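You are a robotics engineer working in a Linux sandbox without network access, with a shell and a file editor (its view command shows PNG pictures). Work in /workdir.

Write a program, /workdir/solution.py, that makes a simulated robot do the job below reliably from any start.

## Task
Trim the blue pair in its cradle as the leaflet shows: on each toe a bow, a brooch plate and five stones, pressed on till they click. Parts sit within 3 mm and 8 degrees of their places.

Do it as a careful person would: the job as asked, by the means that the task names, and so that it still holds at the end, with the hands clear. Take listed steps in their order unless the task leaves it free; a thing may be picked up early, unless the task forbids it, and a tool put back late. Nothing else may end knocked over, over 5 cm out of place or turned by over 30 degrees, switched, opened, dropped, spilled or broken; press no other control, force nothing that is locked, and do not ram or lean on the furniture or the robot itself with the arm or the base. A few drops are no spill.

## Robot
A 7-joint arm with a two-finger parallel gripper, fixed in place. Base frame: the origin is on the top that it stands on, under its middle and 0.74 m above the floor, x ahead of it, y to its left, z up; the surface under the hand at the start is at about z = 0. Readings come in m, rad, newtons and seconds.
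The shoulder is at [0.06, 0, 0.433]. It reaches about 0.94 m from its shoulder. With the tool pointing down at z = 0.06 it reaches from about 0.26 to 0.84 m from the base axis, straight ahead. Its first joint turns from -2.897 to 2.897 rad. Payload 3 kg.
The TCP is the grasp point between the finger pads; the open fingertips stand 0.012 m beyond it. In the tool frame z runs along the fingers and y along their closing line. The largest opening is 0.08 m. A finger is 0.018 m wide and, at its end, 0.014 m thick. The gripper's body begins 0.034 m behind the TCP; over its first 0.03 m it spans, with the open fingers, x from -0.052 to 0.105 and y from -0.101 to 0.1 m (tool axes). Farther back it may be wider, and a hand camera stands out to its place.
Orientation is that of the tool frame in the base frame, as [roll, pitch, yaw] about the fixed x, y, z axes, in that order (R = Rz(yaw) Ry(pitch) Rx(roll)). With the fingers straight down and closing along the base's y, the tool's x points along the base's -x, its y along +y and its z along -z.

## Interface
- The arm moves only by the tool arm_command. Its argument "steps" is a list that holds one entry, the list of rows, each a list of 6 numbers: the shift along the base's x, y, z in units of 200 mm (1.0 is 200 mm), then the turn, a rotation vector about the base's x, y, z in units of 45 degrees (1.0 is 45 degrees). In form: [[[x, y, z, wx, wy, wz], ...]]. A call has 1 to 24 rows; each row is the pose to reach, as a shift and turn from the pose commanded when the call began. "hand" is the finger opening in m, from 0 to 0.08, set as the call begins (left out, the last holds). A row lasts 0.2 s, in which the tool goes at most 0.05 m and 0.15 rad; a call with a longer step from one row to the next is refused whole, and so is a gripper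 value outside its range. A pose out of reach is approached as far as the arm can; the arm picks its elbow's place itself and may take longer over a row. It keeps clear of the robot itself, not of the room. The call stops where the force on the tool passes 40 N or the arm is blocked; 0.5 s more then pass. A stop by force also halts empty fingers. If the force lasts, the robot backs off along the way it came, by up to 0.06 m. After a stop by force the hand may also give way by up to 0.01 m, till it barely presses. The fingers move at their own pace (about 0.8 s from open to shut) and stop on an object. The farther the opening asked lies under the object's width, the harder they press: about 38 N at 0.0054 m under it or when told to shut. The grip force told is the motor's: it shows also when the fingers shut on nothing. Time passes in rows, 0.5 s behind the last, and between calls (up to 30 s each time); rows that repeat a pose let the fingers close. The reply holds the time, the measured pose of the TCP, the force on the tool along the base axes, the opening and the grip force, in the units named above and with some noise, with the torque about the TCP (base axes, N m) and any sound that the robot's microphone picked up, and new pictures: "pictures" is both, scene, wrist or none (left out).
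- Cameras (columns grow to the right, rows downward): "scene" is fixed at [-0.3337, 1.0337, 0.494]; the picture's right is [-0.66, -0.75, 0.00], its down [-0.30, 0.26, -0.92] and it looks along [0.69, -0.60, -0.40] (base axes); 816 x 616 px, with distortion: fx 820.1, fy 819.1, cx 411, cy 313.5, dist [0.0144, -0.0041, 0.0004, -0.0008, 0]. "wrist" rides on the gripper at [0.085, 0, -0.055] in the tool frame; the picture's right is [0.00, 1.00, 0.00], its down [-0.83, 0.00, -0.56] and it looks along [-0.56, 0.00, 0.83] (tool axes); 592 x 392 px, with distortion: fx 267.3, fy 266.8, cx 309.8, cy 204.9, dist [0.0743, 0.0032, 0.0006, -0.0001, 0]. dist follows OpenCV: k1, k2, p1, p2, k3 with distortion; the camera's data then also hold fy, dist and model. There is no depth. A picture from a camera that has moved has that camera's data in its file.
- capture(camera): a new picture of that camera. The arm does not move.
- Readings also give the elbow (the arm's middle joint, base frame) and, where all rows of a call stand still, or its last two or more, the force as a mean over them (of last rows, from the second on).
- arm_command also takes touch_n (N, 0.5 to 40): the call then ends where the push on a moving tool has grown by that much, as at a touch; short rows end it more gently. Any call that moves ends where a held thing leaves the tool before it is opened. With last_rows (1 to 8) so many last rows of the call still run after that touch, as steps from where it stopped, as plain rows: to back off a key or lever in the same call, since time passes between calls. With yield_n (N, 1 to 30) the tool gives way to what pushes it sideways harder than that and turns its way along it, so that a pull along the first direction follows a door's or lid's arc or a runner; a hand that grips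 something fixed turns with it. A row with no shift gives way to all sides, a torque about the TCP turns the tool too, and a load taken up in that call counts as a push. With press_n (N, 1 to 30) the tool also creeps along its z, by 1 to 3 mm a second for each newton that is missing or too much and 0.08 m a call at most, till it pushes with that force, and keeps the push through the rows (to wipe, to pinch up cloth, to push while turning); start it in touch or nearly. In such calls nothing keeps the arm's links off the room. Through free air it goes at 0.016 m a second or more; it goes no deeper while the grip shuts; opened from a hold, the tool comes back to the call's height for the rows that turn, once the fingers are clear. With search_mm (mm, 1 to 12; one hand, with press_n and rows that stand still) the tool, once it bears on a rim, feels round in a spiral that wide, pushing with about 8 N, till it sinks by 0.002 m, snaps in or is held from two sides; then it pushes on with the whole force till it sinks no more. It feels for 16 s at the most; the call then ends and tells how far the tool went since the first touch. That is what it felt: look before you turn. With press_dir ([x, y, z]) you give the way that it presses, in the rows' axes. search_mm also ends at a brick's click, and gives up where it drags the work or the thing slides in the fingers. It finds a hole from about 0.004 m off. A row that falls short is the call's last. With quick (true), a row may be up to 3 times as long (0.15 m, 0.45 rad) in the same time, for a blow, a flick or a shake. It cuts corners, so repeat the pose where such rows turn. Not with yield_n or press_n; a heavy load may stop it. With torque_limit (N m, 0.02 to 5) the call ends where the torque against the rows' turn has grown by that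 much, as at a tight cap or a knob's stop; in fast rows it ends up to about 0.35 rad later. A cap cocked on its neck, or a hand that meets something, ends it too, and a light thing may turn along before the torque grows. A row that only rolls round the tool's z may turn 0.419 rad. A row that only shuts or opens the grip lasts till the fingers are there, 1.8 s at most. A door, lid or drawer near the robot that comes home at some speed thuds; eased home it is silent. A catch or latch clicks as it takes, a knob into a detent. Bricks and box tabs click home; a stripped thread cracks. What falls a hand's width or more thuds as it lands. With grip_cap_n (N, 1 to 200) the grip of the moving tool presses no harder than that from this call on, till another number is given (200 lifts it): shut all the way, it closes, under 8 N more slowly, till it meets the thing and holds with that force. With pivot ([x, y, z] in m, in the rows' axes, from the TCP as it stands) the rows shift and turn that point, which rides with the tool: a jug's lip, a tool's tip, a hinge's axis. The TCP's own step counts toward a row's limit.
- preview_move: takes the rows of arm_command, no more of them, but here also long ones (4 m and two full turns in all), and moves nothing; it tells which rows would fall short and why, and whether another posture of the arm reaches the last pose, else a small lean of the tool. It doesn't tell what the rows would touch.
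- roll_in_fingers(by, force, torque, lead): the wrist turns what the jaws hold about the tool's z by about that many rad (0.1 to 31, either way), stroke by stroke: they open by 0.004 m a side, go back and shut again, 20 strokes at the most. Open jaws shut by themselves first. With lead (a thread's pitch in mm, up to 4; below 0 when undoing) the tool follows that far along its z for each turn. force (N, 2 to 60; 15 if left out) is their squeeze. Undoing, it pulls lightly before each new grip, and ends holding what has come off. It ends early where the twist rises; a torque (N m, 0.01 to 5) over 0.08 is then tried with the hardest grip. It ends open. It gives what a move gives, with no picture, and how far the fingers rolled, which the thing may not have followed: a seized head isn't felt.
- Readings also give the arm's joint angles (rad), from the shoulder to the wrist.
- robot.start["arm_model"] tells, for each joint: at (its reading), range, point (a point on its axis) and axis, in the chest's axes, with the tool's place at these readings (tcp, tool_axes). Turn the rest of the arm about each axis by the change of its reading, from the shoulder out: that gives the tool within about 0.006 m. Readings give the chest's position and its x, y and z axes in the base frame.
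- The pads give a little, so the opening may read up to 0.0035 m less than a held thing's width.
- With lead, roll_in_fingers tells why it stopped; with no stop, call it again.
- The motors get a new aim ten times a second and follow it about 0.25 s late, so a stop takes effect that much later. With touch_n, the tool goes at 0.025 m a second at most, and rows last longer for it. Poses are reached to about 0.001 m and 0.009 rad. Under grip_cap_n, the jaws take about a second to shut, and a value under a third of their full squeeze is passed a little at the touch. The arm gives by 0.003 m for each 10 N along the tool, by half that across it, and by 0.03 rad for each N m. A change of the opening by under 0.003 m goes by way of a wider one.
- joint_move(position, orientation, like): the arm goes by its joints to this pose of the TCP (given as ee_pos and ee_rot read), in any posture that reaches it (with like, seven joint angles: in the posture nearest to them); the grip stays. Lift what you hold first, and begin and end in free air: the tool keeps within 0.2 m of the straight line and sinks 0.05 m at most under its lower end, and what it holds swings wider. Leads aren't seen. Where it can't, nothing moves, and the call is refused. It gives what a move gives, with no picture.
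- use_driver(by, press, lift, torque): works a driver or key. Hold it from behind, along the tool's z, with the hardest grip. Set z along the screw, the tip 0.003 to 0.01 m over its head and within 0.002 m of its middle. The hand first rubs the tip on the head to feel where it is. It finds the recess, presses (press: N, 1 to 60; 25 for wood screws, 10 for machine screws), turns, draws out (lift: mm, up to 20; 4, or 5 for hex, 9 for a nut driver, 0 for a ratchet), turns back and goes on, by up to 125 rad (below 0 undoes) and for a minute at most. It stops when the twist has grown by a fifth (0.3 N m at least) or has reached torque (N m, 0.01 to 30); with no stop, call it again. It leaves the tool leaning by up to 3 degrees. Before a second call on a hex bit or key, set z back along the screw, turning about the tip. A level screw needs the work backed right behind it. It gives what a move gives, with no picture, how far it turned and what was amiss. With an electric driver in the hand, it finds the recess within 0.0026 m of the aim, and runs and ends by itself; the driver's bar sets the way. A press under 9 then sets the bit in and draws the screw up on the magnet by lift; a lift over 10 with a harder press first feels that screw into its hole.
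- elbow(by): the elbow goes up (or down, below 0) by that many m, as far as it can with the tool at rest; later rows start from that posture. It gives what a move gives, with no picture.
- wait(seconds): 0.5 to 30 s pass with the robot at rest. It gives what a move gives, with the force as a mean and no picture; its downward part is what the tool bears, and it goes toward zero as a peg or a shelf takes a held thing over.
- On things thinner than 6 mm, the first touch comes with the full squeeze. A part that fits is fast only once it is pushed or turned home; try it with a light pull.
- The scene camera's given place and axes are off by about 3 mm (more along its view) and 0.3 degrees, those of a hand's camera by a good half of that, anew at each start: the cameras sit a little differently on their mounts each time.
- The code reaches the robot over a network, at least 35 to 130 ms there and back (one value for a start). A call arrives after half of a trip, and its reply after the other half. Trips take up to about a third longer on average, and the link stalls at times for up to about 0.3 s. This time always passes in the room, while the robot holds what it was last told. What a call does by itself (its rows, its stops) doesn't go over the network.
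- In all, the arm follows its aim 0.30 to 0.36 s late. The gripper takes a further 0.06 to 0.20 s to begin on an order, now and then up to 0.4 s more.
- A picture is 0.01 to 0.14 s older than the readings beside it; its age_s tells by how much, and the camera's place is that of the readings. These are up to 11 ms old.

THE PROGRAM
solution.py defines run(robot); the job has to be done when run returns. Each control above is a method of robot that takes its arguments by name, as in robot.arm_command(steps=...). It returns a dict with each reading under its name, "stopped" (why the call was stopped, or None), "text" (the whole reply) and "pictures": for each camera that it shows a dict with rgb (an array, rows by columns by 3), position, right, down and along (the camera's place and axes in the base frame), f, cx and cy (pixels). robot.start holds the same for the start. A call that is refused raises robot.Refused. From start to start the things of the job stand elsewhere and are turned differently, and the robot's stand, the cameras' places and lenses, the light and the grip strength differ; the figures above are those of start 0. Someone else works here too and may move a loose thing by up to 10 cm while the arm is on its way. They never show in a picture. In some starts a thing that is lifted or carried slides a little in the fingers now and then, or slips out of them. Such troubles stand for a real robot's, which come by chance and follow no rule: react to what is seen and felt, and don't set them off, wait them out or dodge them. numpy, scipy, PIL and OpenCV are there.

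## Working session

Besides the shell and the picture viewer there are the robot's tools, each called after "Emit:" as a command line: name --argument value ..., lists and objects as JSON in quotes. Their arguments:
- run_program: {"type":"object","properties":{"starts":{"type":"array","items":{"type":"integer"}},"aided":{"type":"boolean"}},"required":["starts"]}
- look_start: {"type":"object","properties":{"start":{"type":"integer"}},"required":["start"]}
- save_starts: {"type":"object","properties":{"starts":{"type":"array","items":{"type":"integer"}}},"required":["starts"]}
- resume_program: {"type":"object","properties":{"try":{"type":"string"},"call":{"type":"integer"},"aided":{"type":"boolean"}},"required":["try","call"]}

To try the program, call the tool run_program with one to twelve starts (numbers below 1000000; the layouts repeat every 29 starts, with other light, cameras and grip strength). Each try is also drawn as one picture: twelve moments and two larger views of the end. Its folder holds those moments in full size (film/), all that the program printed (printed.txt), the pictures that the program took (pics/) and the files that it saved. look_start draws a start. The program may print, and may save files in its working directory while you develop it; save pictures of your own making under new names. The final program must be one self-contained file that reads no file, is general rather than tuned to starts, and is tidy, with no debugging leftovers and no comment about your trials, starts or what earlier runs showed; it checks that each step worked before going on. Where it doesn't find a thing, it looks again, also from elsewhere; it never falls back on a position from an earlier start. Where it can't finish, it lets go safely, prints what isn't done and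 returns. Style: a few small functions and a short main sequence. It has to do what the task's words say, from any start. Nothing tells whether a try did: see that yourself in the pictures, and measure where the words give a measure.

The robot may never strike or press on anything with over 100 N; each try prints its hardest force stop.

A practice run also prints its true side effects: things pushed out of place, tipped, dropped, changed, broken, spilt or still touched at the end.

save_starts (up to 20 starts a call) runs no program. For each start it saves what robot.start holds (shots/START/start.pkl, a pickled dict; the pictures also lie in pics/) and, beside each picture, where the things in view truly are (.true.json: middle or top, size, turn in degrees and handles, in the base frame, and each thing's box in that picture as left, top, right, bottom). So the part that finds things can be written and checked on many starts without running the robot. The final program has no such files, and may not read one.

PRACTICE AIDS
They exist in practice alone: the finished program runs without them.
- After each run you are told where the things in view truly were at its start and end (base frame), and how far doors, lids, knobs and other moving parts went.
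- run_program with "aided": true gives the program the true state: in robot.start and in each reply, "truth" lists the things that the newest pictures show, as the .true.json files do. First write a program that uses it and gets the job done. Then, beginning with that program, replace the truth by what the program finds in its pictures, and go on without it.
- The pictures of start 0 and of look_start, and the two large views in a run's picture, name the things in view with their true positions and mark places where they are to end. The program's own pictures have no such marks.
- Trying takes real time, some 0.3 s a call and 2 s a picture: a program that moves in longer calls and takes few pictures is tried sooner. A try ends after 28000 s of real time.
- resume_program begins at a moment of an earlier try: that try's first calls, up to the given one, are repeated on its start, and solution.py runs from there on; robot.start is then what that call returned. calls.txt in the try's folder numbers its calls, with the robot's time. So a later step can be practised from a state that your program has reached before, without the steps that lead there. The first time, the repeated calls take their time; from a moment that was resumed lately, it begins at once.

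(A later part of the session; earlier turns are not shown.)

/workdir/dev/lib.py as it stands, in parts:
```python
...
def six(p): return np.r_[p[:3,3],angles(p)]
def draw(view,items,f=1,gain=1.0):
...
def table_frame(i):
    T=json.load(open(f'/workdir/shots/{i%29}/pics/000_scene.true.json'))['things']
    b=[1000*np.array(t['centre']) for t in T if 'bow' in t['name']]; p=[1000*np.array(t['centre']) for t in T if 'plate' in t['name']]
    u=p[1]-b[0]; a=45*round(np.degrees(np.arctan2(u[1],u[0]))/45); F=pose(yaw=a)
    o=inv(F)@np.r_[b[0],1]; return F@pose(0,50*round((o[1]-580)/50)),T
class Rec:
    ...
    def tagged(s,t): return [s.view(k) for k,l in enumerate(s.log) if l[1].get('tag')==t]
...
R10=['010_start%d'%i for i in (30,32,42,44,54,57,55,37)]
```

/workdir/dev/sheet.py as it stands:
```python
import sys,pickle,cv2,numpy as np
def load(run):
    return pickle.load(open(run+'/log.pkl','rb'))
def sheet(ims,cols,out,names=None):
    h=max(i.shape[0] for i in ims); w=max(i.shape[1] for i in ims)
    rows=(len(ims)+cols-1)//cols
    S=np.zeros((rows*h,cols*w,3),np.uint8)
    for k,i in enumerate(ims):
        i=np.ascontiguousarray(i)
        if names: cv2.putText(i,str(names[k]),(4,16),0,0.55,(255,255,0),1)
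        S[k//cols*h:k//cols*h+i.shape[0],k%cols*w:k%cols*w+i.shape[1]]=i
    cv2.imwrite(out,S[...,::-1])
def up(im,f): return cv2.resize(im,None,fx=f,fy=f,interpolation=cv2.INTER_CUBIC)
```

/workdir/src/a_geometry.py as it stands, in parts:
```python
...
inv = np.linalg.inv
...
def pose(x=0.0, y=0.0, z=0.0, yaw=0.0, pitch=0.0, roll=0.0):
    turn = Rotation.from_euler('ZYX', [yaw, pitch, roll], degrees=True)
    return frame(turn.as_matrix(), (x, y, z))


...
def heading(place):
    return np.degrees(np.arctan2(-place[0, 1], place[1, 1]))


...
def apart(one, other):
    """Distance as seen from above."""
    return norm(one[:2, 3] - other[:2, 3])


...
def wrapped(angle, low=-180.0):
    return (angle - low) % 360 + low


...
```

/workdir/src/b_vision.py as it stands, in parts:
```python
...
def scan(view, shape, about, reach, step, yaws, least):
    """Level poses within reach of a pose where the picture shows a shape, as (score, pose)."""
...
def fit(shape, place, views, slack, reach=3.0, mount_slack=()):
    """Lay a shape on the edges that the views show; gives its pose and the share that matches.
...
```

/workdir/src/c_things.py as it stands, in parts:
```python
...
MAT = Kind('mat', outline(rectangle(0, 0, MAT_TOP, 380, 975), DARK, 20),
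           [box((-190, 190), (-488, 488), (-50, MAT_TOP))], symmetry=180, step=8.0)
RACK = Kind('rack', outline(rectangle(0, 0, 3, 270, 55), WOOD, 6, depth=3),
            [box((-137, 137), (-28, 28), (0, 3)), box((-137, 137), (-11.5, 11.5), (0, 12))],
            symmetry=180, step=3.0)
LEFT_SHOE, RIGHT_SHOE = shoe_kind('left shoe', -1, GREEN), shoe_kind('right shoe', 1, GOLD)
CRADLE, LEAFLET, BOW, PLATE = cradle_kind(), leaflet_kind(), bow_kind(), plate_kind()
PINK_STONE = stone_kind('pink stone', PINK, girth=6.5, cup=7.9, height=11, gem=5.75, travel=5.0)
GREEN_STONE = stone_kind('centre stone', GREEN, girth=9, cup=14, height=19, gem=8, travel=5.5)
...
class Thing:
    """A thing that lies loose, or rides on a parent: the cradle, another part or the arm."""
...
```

```bash
cd /workdir
cat >> dev/lib.py <<'E'
def truths(T):
    out=[]
    for t in T:
        c = 1000*np.array(t['centre']); z = 1000*t['foot_top_z'][0]
        if 'cradle' in t['name']: out.append(Thing(CRADLE, pose(c[0], c[1], 9, t['yaw']+90)))
        elif 'shoe' in t['name']: out.append(Thing(LEFT_SHOE if 'left' in t['name'] else RIGHT_SHOE, pose(c[0], c[1], z, t['yaw']-90) @ pose(-56)))
        elif 'bow' in t['name']: out.append(Thing(BOW, pose(c[0], c[1], z, t['yaw']+90)))
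        elif 'plate' in t['name']: out.append(Thing(PLATE, pose(c[0], c[1], z, t['yaw'])))
        else: out.append(Thing(PINK_STONE if 'pink' in t['name'] else GREEN_STONE, pose(c[0], c[1], z)))
    return out
def err(kind,P,TT):
    t=min((t for t in TT if t.kind is kind),key=lambda t:apart(t.place,P)); e=six(inv(t.place)@P); e[3]=wrapped(e[3],-kind.symmetry/2)%kind.symmetry if 0 else (e[3]+kind.symmetry/2)%kind.symmetry-kind.symmetry/2; return e
E
cat > dev/t4.py <<'E'
from lib import *
ims=[]
for n in R10:
    r=Rec(n); F,_=table_frame(int(n.split('start')[1])); TT=truths(r.truth)+[Thing(MAT,F@pose(345,230)),Thing(LEAFLET,F@pose(545,440)),Thing(RACK,F@pose(340,580,9))]
    v=r.tagged('over')[0]; out=[]; it=[]; t0=time.time()
    for kind,z in ((MAT,0),(LEAFLET,0),(CRADLE,9),(RACK,9),(LEFT_SHOE,9),(RIGHT_SHOE,9),(BOW,21),(PLATE,21)):
        t=time.time()
        m=scan(v,kind.shape,F@pose(345,230,z),250 if kind is MAT else 500,max(kind.step,3),[heading(F)] if kind is LEAFLET else kind.yaws,0.2)
        if not m: out.append(kind.name+' none'); continue
        P,q=fit(kind.shape,m[0][1],[v],(10,10,0,3),2*kind.step); it.append((kind.shape,P))
        out.append(f"{kind.name[:5]} {'/'.join('%d'%(100*a[0]) for a in m[:3])} q{int(100*q)} {err(kind,P,TT)[[0,1,3]].round(0).astype(int)}")
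    print(n[-2:],' '.join(out),round(time.time()-t0))
    if len(ims)<2: ims.append(draw(v,it,1.6))
sheet(ims,2,'v/a.png')
E
python3 dev/t4.py
```

```text
30 mat 50 q53 [ 2 -7 -1] leafl 51/49/35 q50 [  -5 -191   -1] cradl 92/28/27 q96 [3 0 0] rack 60/54/49 q53 [-3  0  0] left  78/62/56 q65 [3 0 0] right 84/75/64 q65 [3 0 0] bow 96/96/73 q97 [-3  1  0] brooc 78/74/67 q82 [ 0 -1  4] 31
32 mat 50 q52 [ 10 -67   0] leafl 43/37/36 q57 [  4 -21   0] cradl 85/30/29 q90 [2 0 0] rack 62/52/49 q58 [ 0 -3  1] left  78/72/49 q82 [-1  1  0] right 95/73/60 q96 [ 0 -2  0] bow 96/96/72 q96 [ 0 -1  0] brooc 82/79/65 q79 [2 1 1] 21
42 mat 47 q38 [ 10 -67   0] leafl 50/42/42 q70 [-3  2  0] cradl 85/30/27 q93 [-2  0  0] rack 54/53/45 q54 [  34 -270    0] left  68/68/50 q49 [  3 173 105] right 89/74/59 q95 [-2  1  0] bow 96/95/78 q95 [-3 -2  1] brooc 75/73/66 q78 [ 1 -3  2] 36
44 mat 57 q58 [  0 -13   0] leafl 54/43/41 q85 [ 0 -1  0] cradl 93/30/27 q96 [-1 -2  0] rack 69/55/50 q75 [-1 -4  0] left  73/54/50 q68 [-2 -2  0] right 94/58/54 q89 [-1 -2  0] bow 97/97/80 q98 [-2 -4  0] brooc 81/76/68 q73 [ 4 -1  0] 32
54 mat 59 q73 [ 8 -3  0] leafl 47/41/36 q60 [1 0 0] cradl 93/29/26 q97 [-1  1  0] rack 67/58/56 q62 [-1  2  1] left  71/52/48 q65 [105 171 -19] right 96/59/58 q95 [-3  0  0] bow 97/95/84 q96 [-1  4  0] brooc 78/74/62 q70 [-2  0 -3] 40
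57 mat 50 q66 [10 -5  0] leafl 56/43/38 q64 [-15 -12   0] cradl 91/29/28 q97 [1 1 0] rack 59/57/48 q54 [1 0 0] left  73/56/54 q68 [ 0 -1  1] right 77/76/58 q65 [-3  2  0] bow 97/96/73 q96 [1 1 0] brooc 78/77/68 q85 [-2  2  0] 38
55 mat 58 q55 [ -1 -62   0] leafl 58/49/38 q80 [  3 -38  -1] cradl 89/32/30 q96 [-1  0  0] rack 61/55/49 q67 [ 0 -2  0] left  78/63/51 q65 [-4  3 -1] right 82/80/66 q74 [178 115 160] bow 97/96/85 q96 [ 0 -1  1] brooc 78/75/67 q67 [3 0 1] 35
37 mat 50 q56 [  8 -13   0] leafl 51/36/35 q86 [-2 -2  0] cradl 81/35/31 q89 [ 2 -3 -1] rack 61/47/39 q68 [-1 -4  0] left  71/64/57 q79 [ 2  2 -1] right 89/67/63 q90 [-5 -1  0] bow 97/96/74 q96 [-1 -3  0] brooc 79/77/64 q70 [ 5 -2 -6] 32
```

View /workdir/v/a.png

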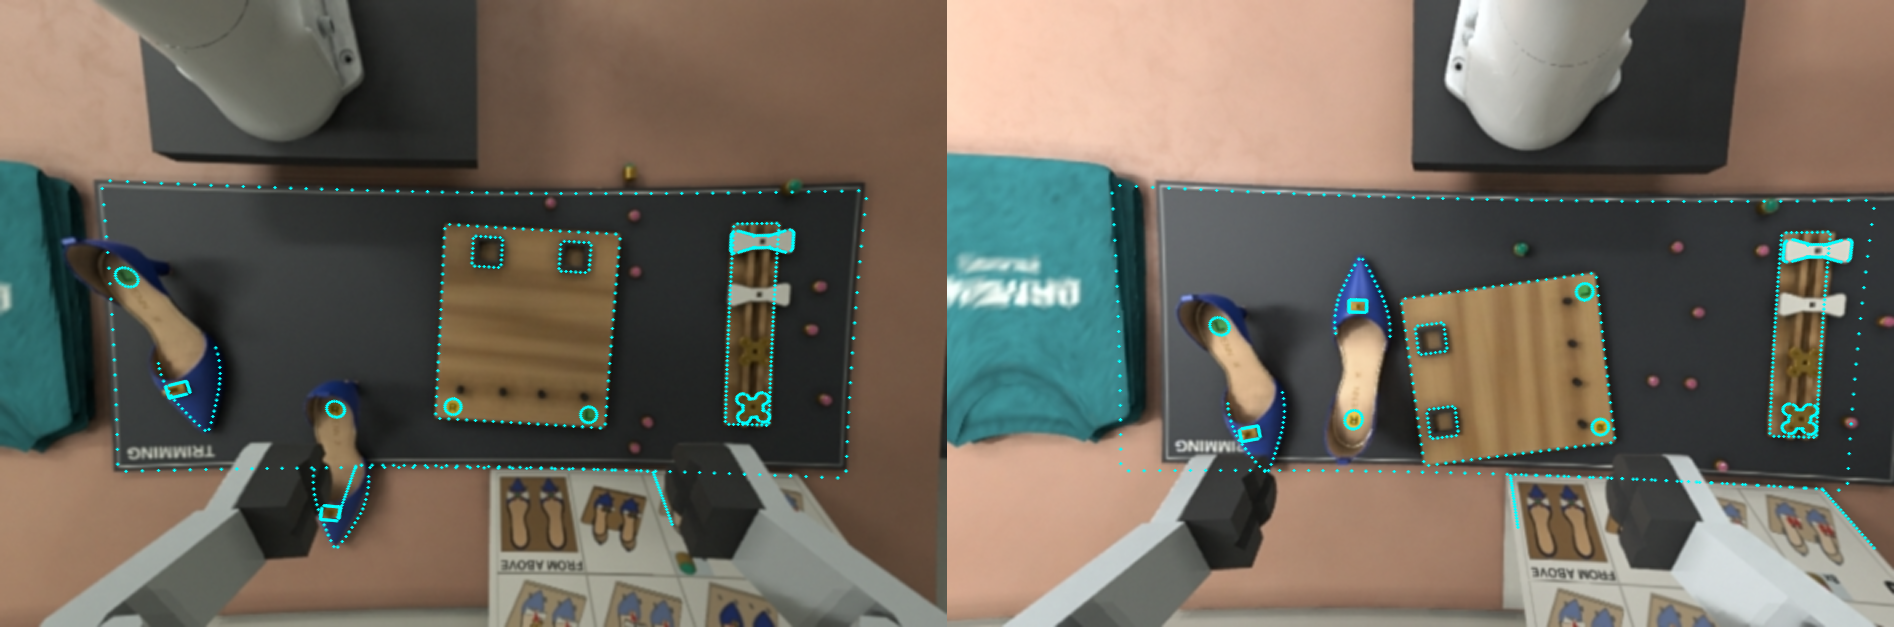

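```bash
cd /workdir && ls -la . src dev && wc -l src/*.py
```

```text
.:
total 72
drwxr-xr-x  9 agent agent  4096 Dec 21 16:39 .
drwxr-xr-x 22 root  root   4096 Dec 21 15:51 ..
drwxr-xr-x  2 agent agent  4096 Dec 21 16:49 dev
drwxr-xr-x  2 agent agent  4096 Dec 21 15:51 pics
drwxr-xr-x 21 agent agent  4096 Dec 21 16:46 runs
drwxr-xr-x 31 agent agent  4096 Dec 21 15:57 shots
-rw-r--r--  1 agent agent 29745 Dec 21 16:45 solution.py
drwxr-xr-x  2 agent agent  4096 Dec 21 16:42 src
drwxr-xr-x  3 agent agent  4096 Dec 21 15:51 start0
drwxr-xr-x  2 agent agent  4096 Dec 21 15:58 v

dev:
total 128
drwxr-xr-x 2 agent agent 4096 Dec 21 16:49 .
drwxr-xr-x 9 agent agent 4096 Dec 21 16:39 ..
-rw-r--r-- 1 agent agent 2345 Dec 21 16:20 base.py
-rw-r--r-- 1 agent agent 2239 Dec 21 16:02 cam.py
-rw-r--r-- 1 agent agent 1331 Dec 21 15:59 e1.py
-rw-r--r-- 1 agent agent 1407 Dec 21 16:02 e2.py
-rw-r--r-- 1 agent agent 1098 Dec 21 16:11 e3.py
-rw-r--r-- 1 agent agent 1627 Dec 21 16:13 e4.py
-rw-r--r-- 1 agent agent  946 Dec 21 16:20 e5.py
-rw-r--r-- 1 agent agent 1139 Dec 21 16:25 e6.py
-rw-r--r-- 1 agent agent 1377 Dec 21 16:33 e7.py
-rw-r--r-- 1 agent agent 2308 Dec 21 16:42 e8.py
-rw-r--r-- 1 agent agent  887 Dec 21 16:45 e9.py
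-rw-r--r-- 1 agent agent 2232 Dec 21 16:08 fit0.py
-rw-r--r-- 1 agent agent 2826 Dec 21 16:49 lib.py
-rw-r--r-- 1 agent agent  755 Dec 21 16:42 log.py
-rw-r--r-- 1 agent agent  176 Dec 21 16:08 m004.npy
-rw-r--r-- 1 agent agent  625 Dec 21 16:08 m1.py
-rw-r--r-- 1 agent agent  980 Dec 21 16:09 m2.py
-rw-r--r-- 1 agent agent  555 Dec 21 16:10 m3.py
-rw-r--r-- 1 agent agent 1080 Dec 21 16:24 m4.py
-rw-r--r-- 1 agent agent  762 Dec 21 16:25 m5.py
-rw-r--r-- 1 agent agent  794 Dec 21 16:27 m6.py
-rw-r--r-- 1 agent agent  796 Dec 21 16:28 s1.py
-rw-r--r-- 1 agent agent  319 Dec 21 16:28 s2.py
-rw-r--r-- 1 agent agent 1322 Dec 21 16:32 s3.py
-rw-r--r-- 1 agent agent  521 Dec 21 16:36 s4.py
-rw-r--r-- 1 agent agent  605 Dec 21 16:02 sheet.py
-rw-r--r-- 1 agent agent  738 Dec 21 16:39 t1.py
-rw-r--r-- 1 agent agent  565 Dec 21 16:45 t2.py
-rw-r--r-- 1 agent agent  464 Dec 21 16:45 t3.py
-rw-r--r-- 1 agent agent  952 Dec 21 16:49 t4.py

src:
total 48
drwxr-xr-x 2 agent agent 4096 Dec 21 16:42 .
drwxr-xr-x 9 agent agent 4096 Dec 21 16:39 ..
-rw-r--r-- 1 agent agent 3086 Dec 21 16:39 a_geometry.py
-rw-r--r-- 1 agent agent 8309 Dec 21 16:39 b_vision.py
-rw-r--r-- 1 agent agent 6128 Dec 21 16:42 c_things.py
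-rw-r--r-- 1 agent agent 5883 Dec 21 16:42 d_arm.py
-rw-r--r-- 1 agent agent 5452 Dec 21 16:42 e_bench.py
  105 src/a_geometry.py
  170 src/b_vision.py
  125 src/c_things.py
  131 src/d_arm.py
  107 src/e_bench.py
  638 total
```

```bash
cd /workdir && cat src/a_geometry.py src/b_vision.py
```

```text
"""Trim the blue pair in its cradle: shoes, bows, brooch plates, pink stones, centre stones.

Lengths are in mm and angles in degrees. A pose is a 4 x 4 matrix. The hand's frame has z up
along the fingers, y along their closing line, and the wrist camera on its -x side.
"""
from dataclasses import dataclass, field
from itertools import product

import cv2
import numpy as np
from scipy import ndimage
from scipy.spatial.transform import Rotation

inv = np.linalg.inv
norm = np.linalg.norm


class Setback(Exception):
    """A step did not work out."""


# ---------------------------------------------------------------- poses and solids

def pose(x=0.0, y=0.0, z=0.0, yaw=0.0, pitch=0.0, roll=0.0):
    turn = Rotation.from_euler('ZYX', [yaw, pitch, roll], degrees=True)
    return frame(turn.as_matrix(), (x, y, z))


def frame(axes, origin):
    place = np.eye(4)
    place[:3, :3], place[:3, 3] = axes, origin
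    return place


def apply(place, points):
    return np.asarray(points) @ place[:3, :3].T + place[:3, 3]


def raised(place, height):
    return frame(place[:3, :3], place[:3, 3] + (0, 0, height))


def angles(place):
    """Yaw, pitch and roll."""
    return Rotation.from_matrix(place[:3, :3]).as_euler('ZYX', degrees=True)


def heading(place):
    return np.degrees(np.arctan2(-place[0, 1], place[1, 1]))


def tilt(place):
    return np.degrees(np.arccos(np.clip(place[2, 2], -1, 1)))


def turn_between(start, end):
    return Rotation.from_matrix(end[:3, :3] @ start[:3, :3].T).as_rotvec(degrees=True)


def apart(one, other):
    """Distance as seen from above."""
    return norm(one[:2, 3] - other[:2, 3])


def blend(start, end, share):
    turn = Rotation.from_rotvec(share * turn_between(start, end), degrees=True).as_matrix()
    return frame(turn @ start[:3, :3], start[:3, 3] + share * (end[:3, 3] - start[:3, 3]))


def wrapped(angle, low=-180.0):
    return (angle - low) % 360 + low


def box(x, y, z, rounding=0.0):
    """A box by its three ranges; rounding widens it all round in plan."""
    ranges = np.array([x, y, z], float)
    return np.r_[ranges.mean(1), np.ptp(ranges, axis=1) / 2, rounding]


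def pillar(x, y, radius, z):
    return box((x, x), (y, y), z, radius)


def distance_to(boxes, points):
    """Distance of each point to the nearest box, negative inside."""
    gap = np.abs(points[..., None, :] - boxes[:, :3]) - boxes[:, 3:6]
    plan = gap[..., :2]
    plan = norm(np.maximum(plan, 0), axis=-1) + np.minimum(plan.max(-1), 0) - boxes[:, 6]
    return np.maximum(plan, gap[..., 2]).min(-1)


def skin(boxes, spacing):
    """Points that cover the faces of boxes."""
    points = []
    for block in boxes:
        half = block[3:6] + (block[6], block[6], 0)
        ticks = [np.linspace(-1, 1, int(np.ceil(2 * size / spacing)) + 1) for size in half]
        grid = np.array(list(product(*ticks)))
        grid = grid[np.abs(grid).max(1) == 1]
        if block[6]:
            grid[:, :2] /= np.maximum(norm(grid[:, :2], axis=1, keepdims=True), 1)
        points.append(block[:3] + grid * half)
    return np.vstack(points)


# ---------------------------------------------------------------- seeing outlines

# Weights on red, green and blue that set a colour off against what lies around it.
GOLD, PINK, GREEN = (0, 6, -9), (3, -7.5, 4.5), (-3.3, 3.3, 0)
BLUE, WOOD, WHITE, DARK = (-3, 0, 3), (3, 0, -3), (0, 2.5, 2.5), (-1.2, -1.2, -1.2)


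def outline(corners, colour, spacing, depth=0.0, closed=True):
    """Points along the top rim of a coloured face that lies to the left of the corners' run.

    A row holds the point, the outward normal, the colour and the depth of the side face.
    """
    corners = np.array(corners, float)
    ends = np.roll(corners, -1, 0) if closed else corners[1:]
    rows = []
    for start, end in zip(corners, ends):
        along = end - start
        count = max(1, round(norm(along) / spacing))
        normal = np.array([along[1], -along[0], 0]) / norm(along[:2])
        rows += [np.r_[start + along * (i + 0.5) / count, normal, colour, depth]
                 for i in range(count)]
    return np.array(rows)


def rectangle(x, y, z, length, width):
    return [(x + a * length / 2, y + b * width / 2, z)
            for a, b in ((1, -1), (1, 1), (-1, 1), (-1, -1))]


def arc(x, y, z, radius, start=0, end=345, count=24):
    return [(x + radius * np.cos(a), y + radius * np.sin(a), z)
            for a in np.radians(np.linspace(start, end, count))]


def moved(shape, place):
    return np.c_[apply(place, shape[:, :3]), shape[:, 3:6] @ place[:3, :3].T, shape[:, 6:]]


def contrast(inside, outside, colour):
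    """About 1 or more where the inside has that colour and the outside has not."""
    return ((inside - outside) * colour).sum(-1) / ((inside + outside).sum(-1) / 3 + 20)


class View:
    """A picture with the pose of its camera (x right, y down, z along)."""

    def __init__(self, picture, eye=None):
        self.eye = self.given_eye(picture) if eye is None else eye
        self.rgb = cv2.GaussianBlur(picture['rgb'].astype(np.float32), (0, 0), 0.6)
        self.focal = np.array([picture['f'], picture.get('fy', picture['f'])])
        self.centre = np.array([picture['cx'], picture['cy']])
        self.lens = picture.get('dist', np.zeros(5))

    @staticmethod
    def given_eye(picture):
        axes = np.array([picture['right'], picture['down'], picture['along']]).T
        return frame(Rotation.from_matrix(axes).as_matrix(), 1000 * np.array(picture['position']))

    def project(self, points):
        seen = apply(inv(self.eye), points)
        x, y = np.moveaxis(seen[..., :2] / np.maximum(seen[..., 2:], 1), -1, 0)
        k1, k2, p1, p2, k3 = self.lens
        r2 = np.minimum(x * x + y * y, 3)
        gain = 1 + r2 * (k1 + r2 * (k2 + r2 * k3)) + 2 * (p1 * y + p2 * x)
        return np.stack([x * gain + p2 * r2, y * gain + p1 * r2], -1) * self.focal + self.centre

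    def colours(self, pixels):
        """The colours at an array of pixel places; nan outside the picture."""
        return cv2.remap(self.rgb, pixels.astype(np.float32), None, cv2.INTER_LINEAR,
                         borderValue=(np.nan,) * 3)


def scan(view, shape, about, reach, step, yaws, least):
    """Level poses within reach of a pose where the picture shows a shape, as (score, pose)."""
    shape = shape[::1 + len(shape) // 90]
    cells = int(reach / step)
    rim = int(norm(shape[:, :2], axis=1).max() / step) + 3
    ticks = step * np.arange(-cells - rim, cells + rim + 1)
    grid = np.stack(np.meshgrid(ticks, ticks, 0, indexing='ij'), -1)[:, :, 0] + about[:3, 3]
    plans, layers = {}, []
    for row in shape:
        level, colour = step * round(row[2] / step), tuple(row[6:9])
        if (level, colour) not in plans:
            rgb = view.colours(view.project(grid + (0, 0, level)))
            rgb = (rgb[:-1, :-1] + rgb[1:, :-1] + rgb[:-1, 1:] + rgb[1:, 1:]) / 4
            plans[level, colour] = rgb @ np.float32(colour), rgb.mean(-1) + 10
        layers.append(plans[level, colour])
    size = 2 * cells + 1
    best, best_yaw = np.full((size, size), -1.0), np.zeros((size, size))
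    for yaw in yaws:
        turned = moved(shape, pose(yaw=yaw))
        inner, outer = (np.floor(turned[:, :2] / step + side * turned[:, 3:5]).astype(int) + rim
                        for side in (-1.4, 1.4))
        score = np.zeros((size, size), np.float32)
        for (tint, light), (i, j), (k, m) in zip(layers, inner, outer):
            a, b = np.s_[i:i + size, j:j + size], np.s_[k:k + size, m:m + size]
            edge = np.clip((tint[a] - tint[b]) / (light[a] + light[b]), -1, 1)
            score += cv2.patchNaNs(edge, 0) / len(shape)
        best_yaw[score > best] = yaw
        best = np.maximum(best, score)
    peaks = np.argwhere((best == ndimage.maximum_filter(best, rim)) & (best > least))
    found = [(best[i, j], pose(*grid[i + rim, j + rim], best_yaw[i, j])) for i, j in peaks]
    return sorted(found, key=lambda match: -match[0])


def find_edges(view, shape, place, reach):
    """Pair a placed shape's silhouette with the edges that the picture shows within reach of it.

    Gives the points that have an edge, the edges' pixels and normals, and the count in view.
    """
    eye = apply(inv(place), view.eye[:3, 3])
    facing = ((eye - shape[:, :3]) * shape[:, 3:6]).sum(1) > 0
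    points = shape[:, :3] - np.outer(facing * shape[:, 9], (0, 0, 1))
    pixels = view.project(apply(place, points))
    along = view.project(apply(place, points + np.cross(shape[:, 3:6], (0, 0, 0.1)))) - pixels
    normals = along[:, ::-1] * (1, -1) / norm(along, axis=1, keepdims=True)
    span = np.clip(reach * view.focal[0] / norm(eye), 2, 16)
    offsets = np.arange(-np.ceil(span) - 1.5, np.ceil(span) + 1.6, 0.5)
    profile = view.colours(pixels[:, None] + offsets[:, None] * normals[:, None])
    strength = contrast(profile[:, :-4], profile[:, 4:], shape[:, None, 6:9])
    in_view = np.isfinite(strength).all(1)
    rise = ((profile[:, :-4] - profile[:, 4:]) * shape[:, None, 6:9]).sum(-1)
    offsets, rows = offsets[2:-2], np.arange(len(shape))
    crest = (rise[:, 1:-1] >= rise[:, :-2]) & (rise[:, 1:-1] > rise[:, 2:])
    merit = crest * strength[:, 1:-1] * (1 - 0.5 * (offsets[1:-1] / span) ** 2)
    peak = 1 + np.nan_to_num(merit).argmax(1)
    keep = in_view & crest[rows, peak - 1] & (strength[rows, peak] > 0.22)
    before, at, after = (rise[rows, peak + k][keep] for k in (-1, 0, 1))
    shift = offsets[peak[keep]] + 0.25 * (before - after) / (before - 2 * at + after)
    return points[keep], pixels[keep] + shift[:, None] * normals[keep], normals[keep], in_view.sum()


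def settle(misfit, step):
    """One robust Gauss-Newton update of parameters that are expected near 0, within about 1."""
    miss = misfit(step)
    slope = np.array([(misfit(step + nudge) - miss) / 1e-3 for nudge in 1e-3 * np.eye(len(step))])
    change = np.zeros(len(step))
    for scale in (8, 4, 2, 1, 0.7, 0.7):
        weighted = slope / (1 + ((miss + change @ slope) / scale) ** 2)
        change = np.linalg.solve(weighted @ slope.T + np.eye(len(step)), -weighted @ miss - step)
    return step + change


def fit(shape, place, views, slack, reach=3.0, mount_slack=()):
    """Lay a shape on the edges that the views show; gives its pose and the share that matches.

    slack is how far each of pose()'s arguments may be off. With mount_slack the cameras'
    common mounting error is fitted too, and the views are corrected by it.
    """
    slack = np.r_[slack, np.zeros(6 - len(slack)), mount_slack]
    eyes = [view.eye for view in views]

    def misfit(step):
        change = step * slack
        trial, mount = place @ pose(*change[:6]), pose(*change[6:])
        misses = []
        for view, eye, (points, pixels, normals, _) in zip(views, eyes, edges):
            view.eye = eye @ mount
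            misses.append(((view.project(apply(trial, points)) - pixels) * normals).sum(1))
        return np.concatenate(misses)

    step, fitted = np.zeros(len(slack)), place
    for share in (1, 0.6, 0.3, 0.3):
        edges = [find_edges(view, shape, fitted, share * reach) for view in views]
        step = settle(misfit, step)
        fitted, misses = place @ pose(*(step * slack)[:6]), misfit(step)
    in_view = max(sum(found[3] for found in edges), len(shape) * len(views) / 3)
    return fitted, (np.abs(misses) < 1.2).sum() / in_view
```

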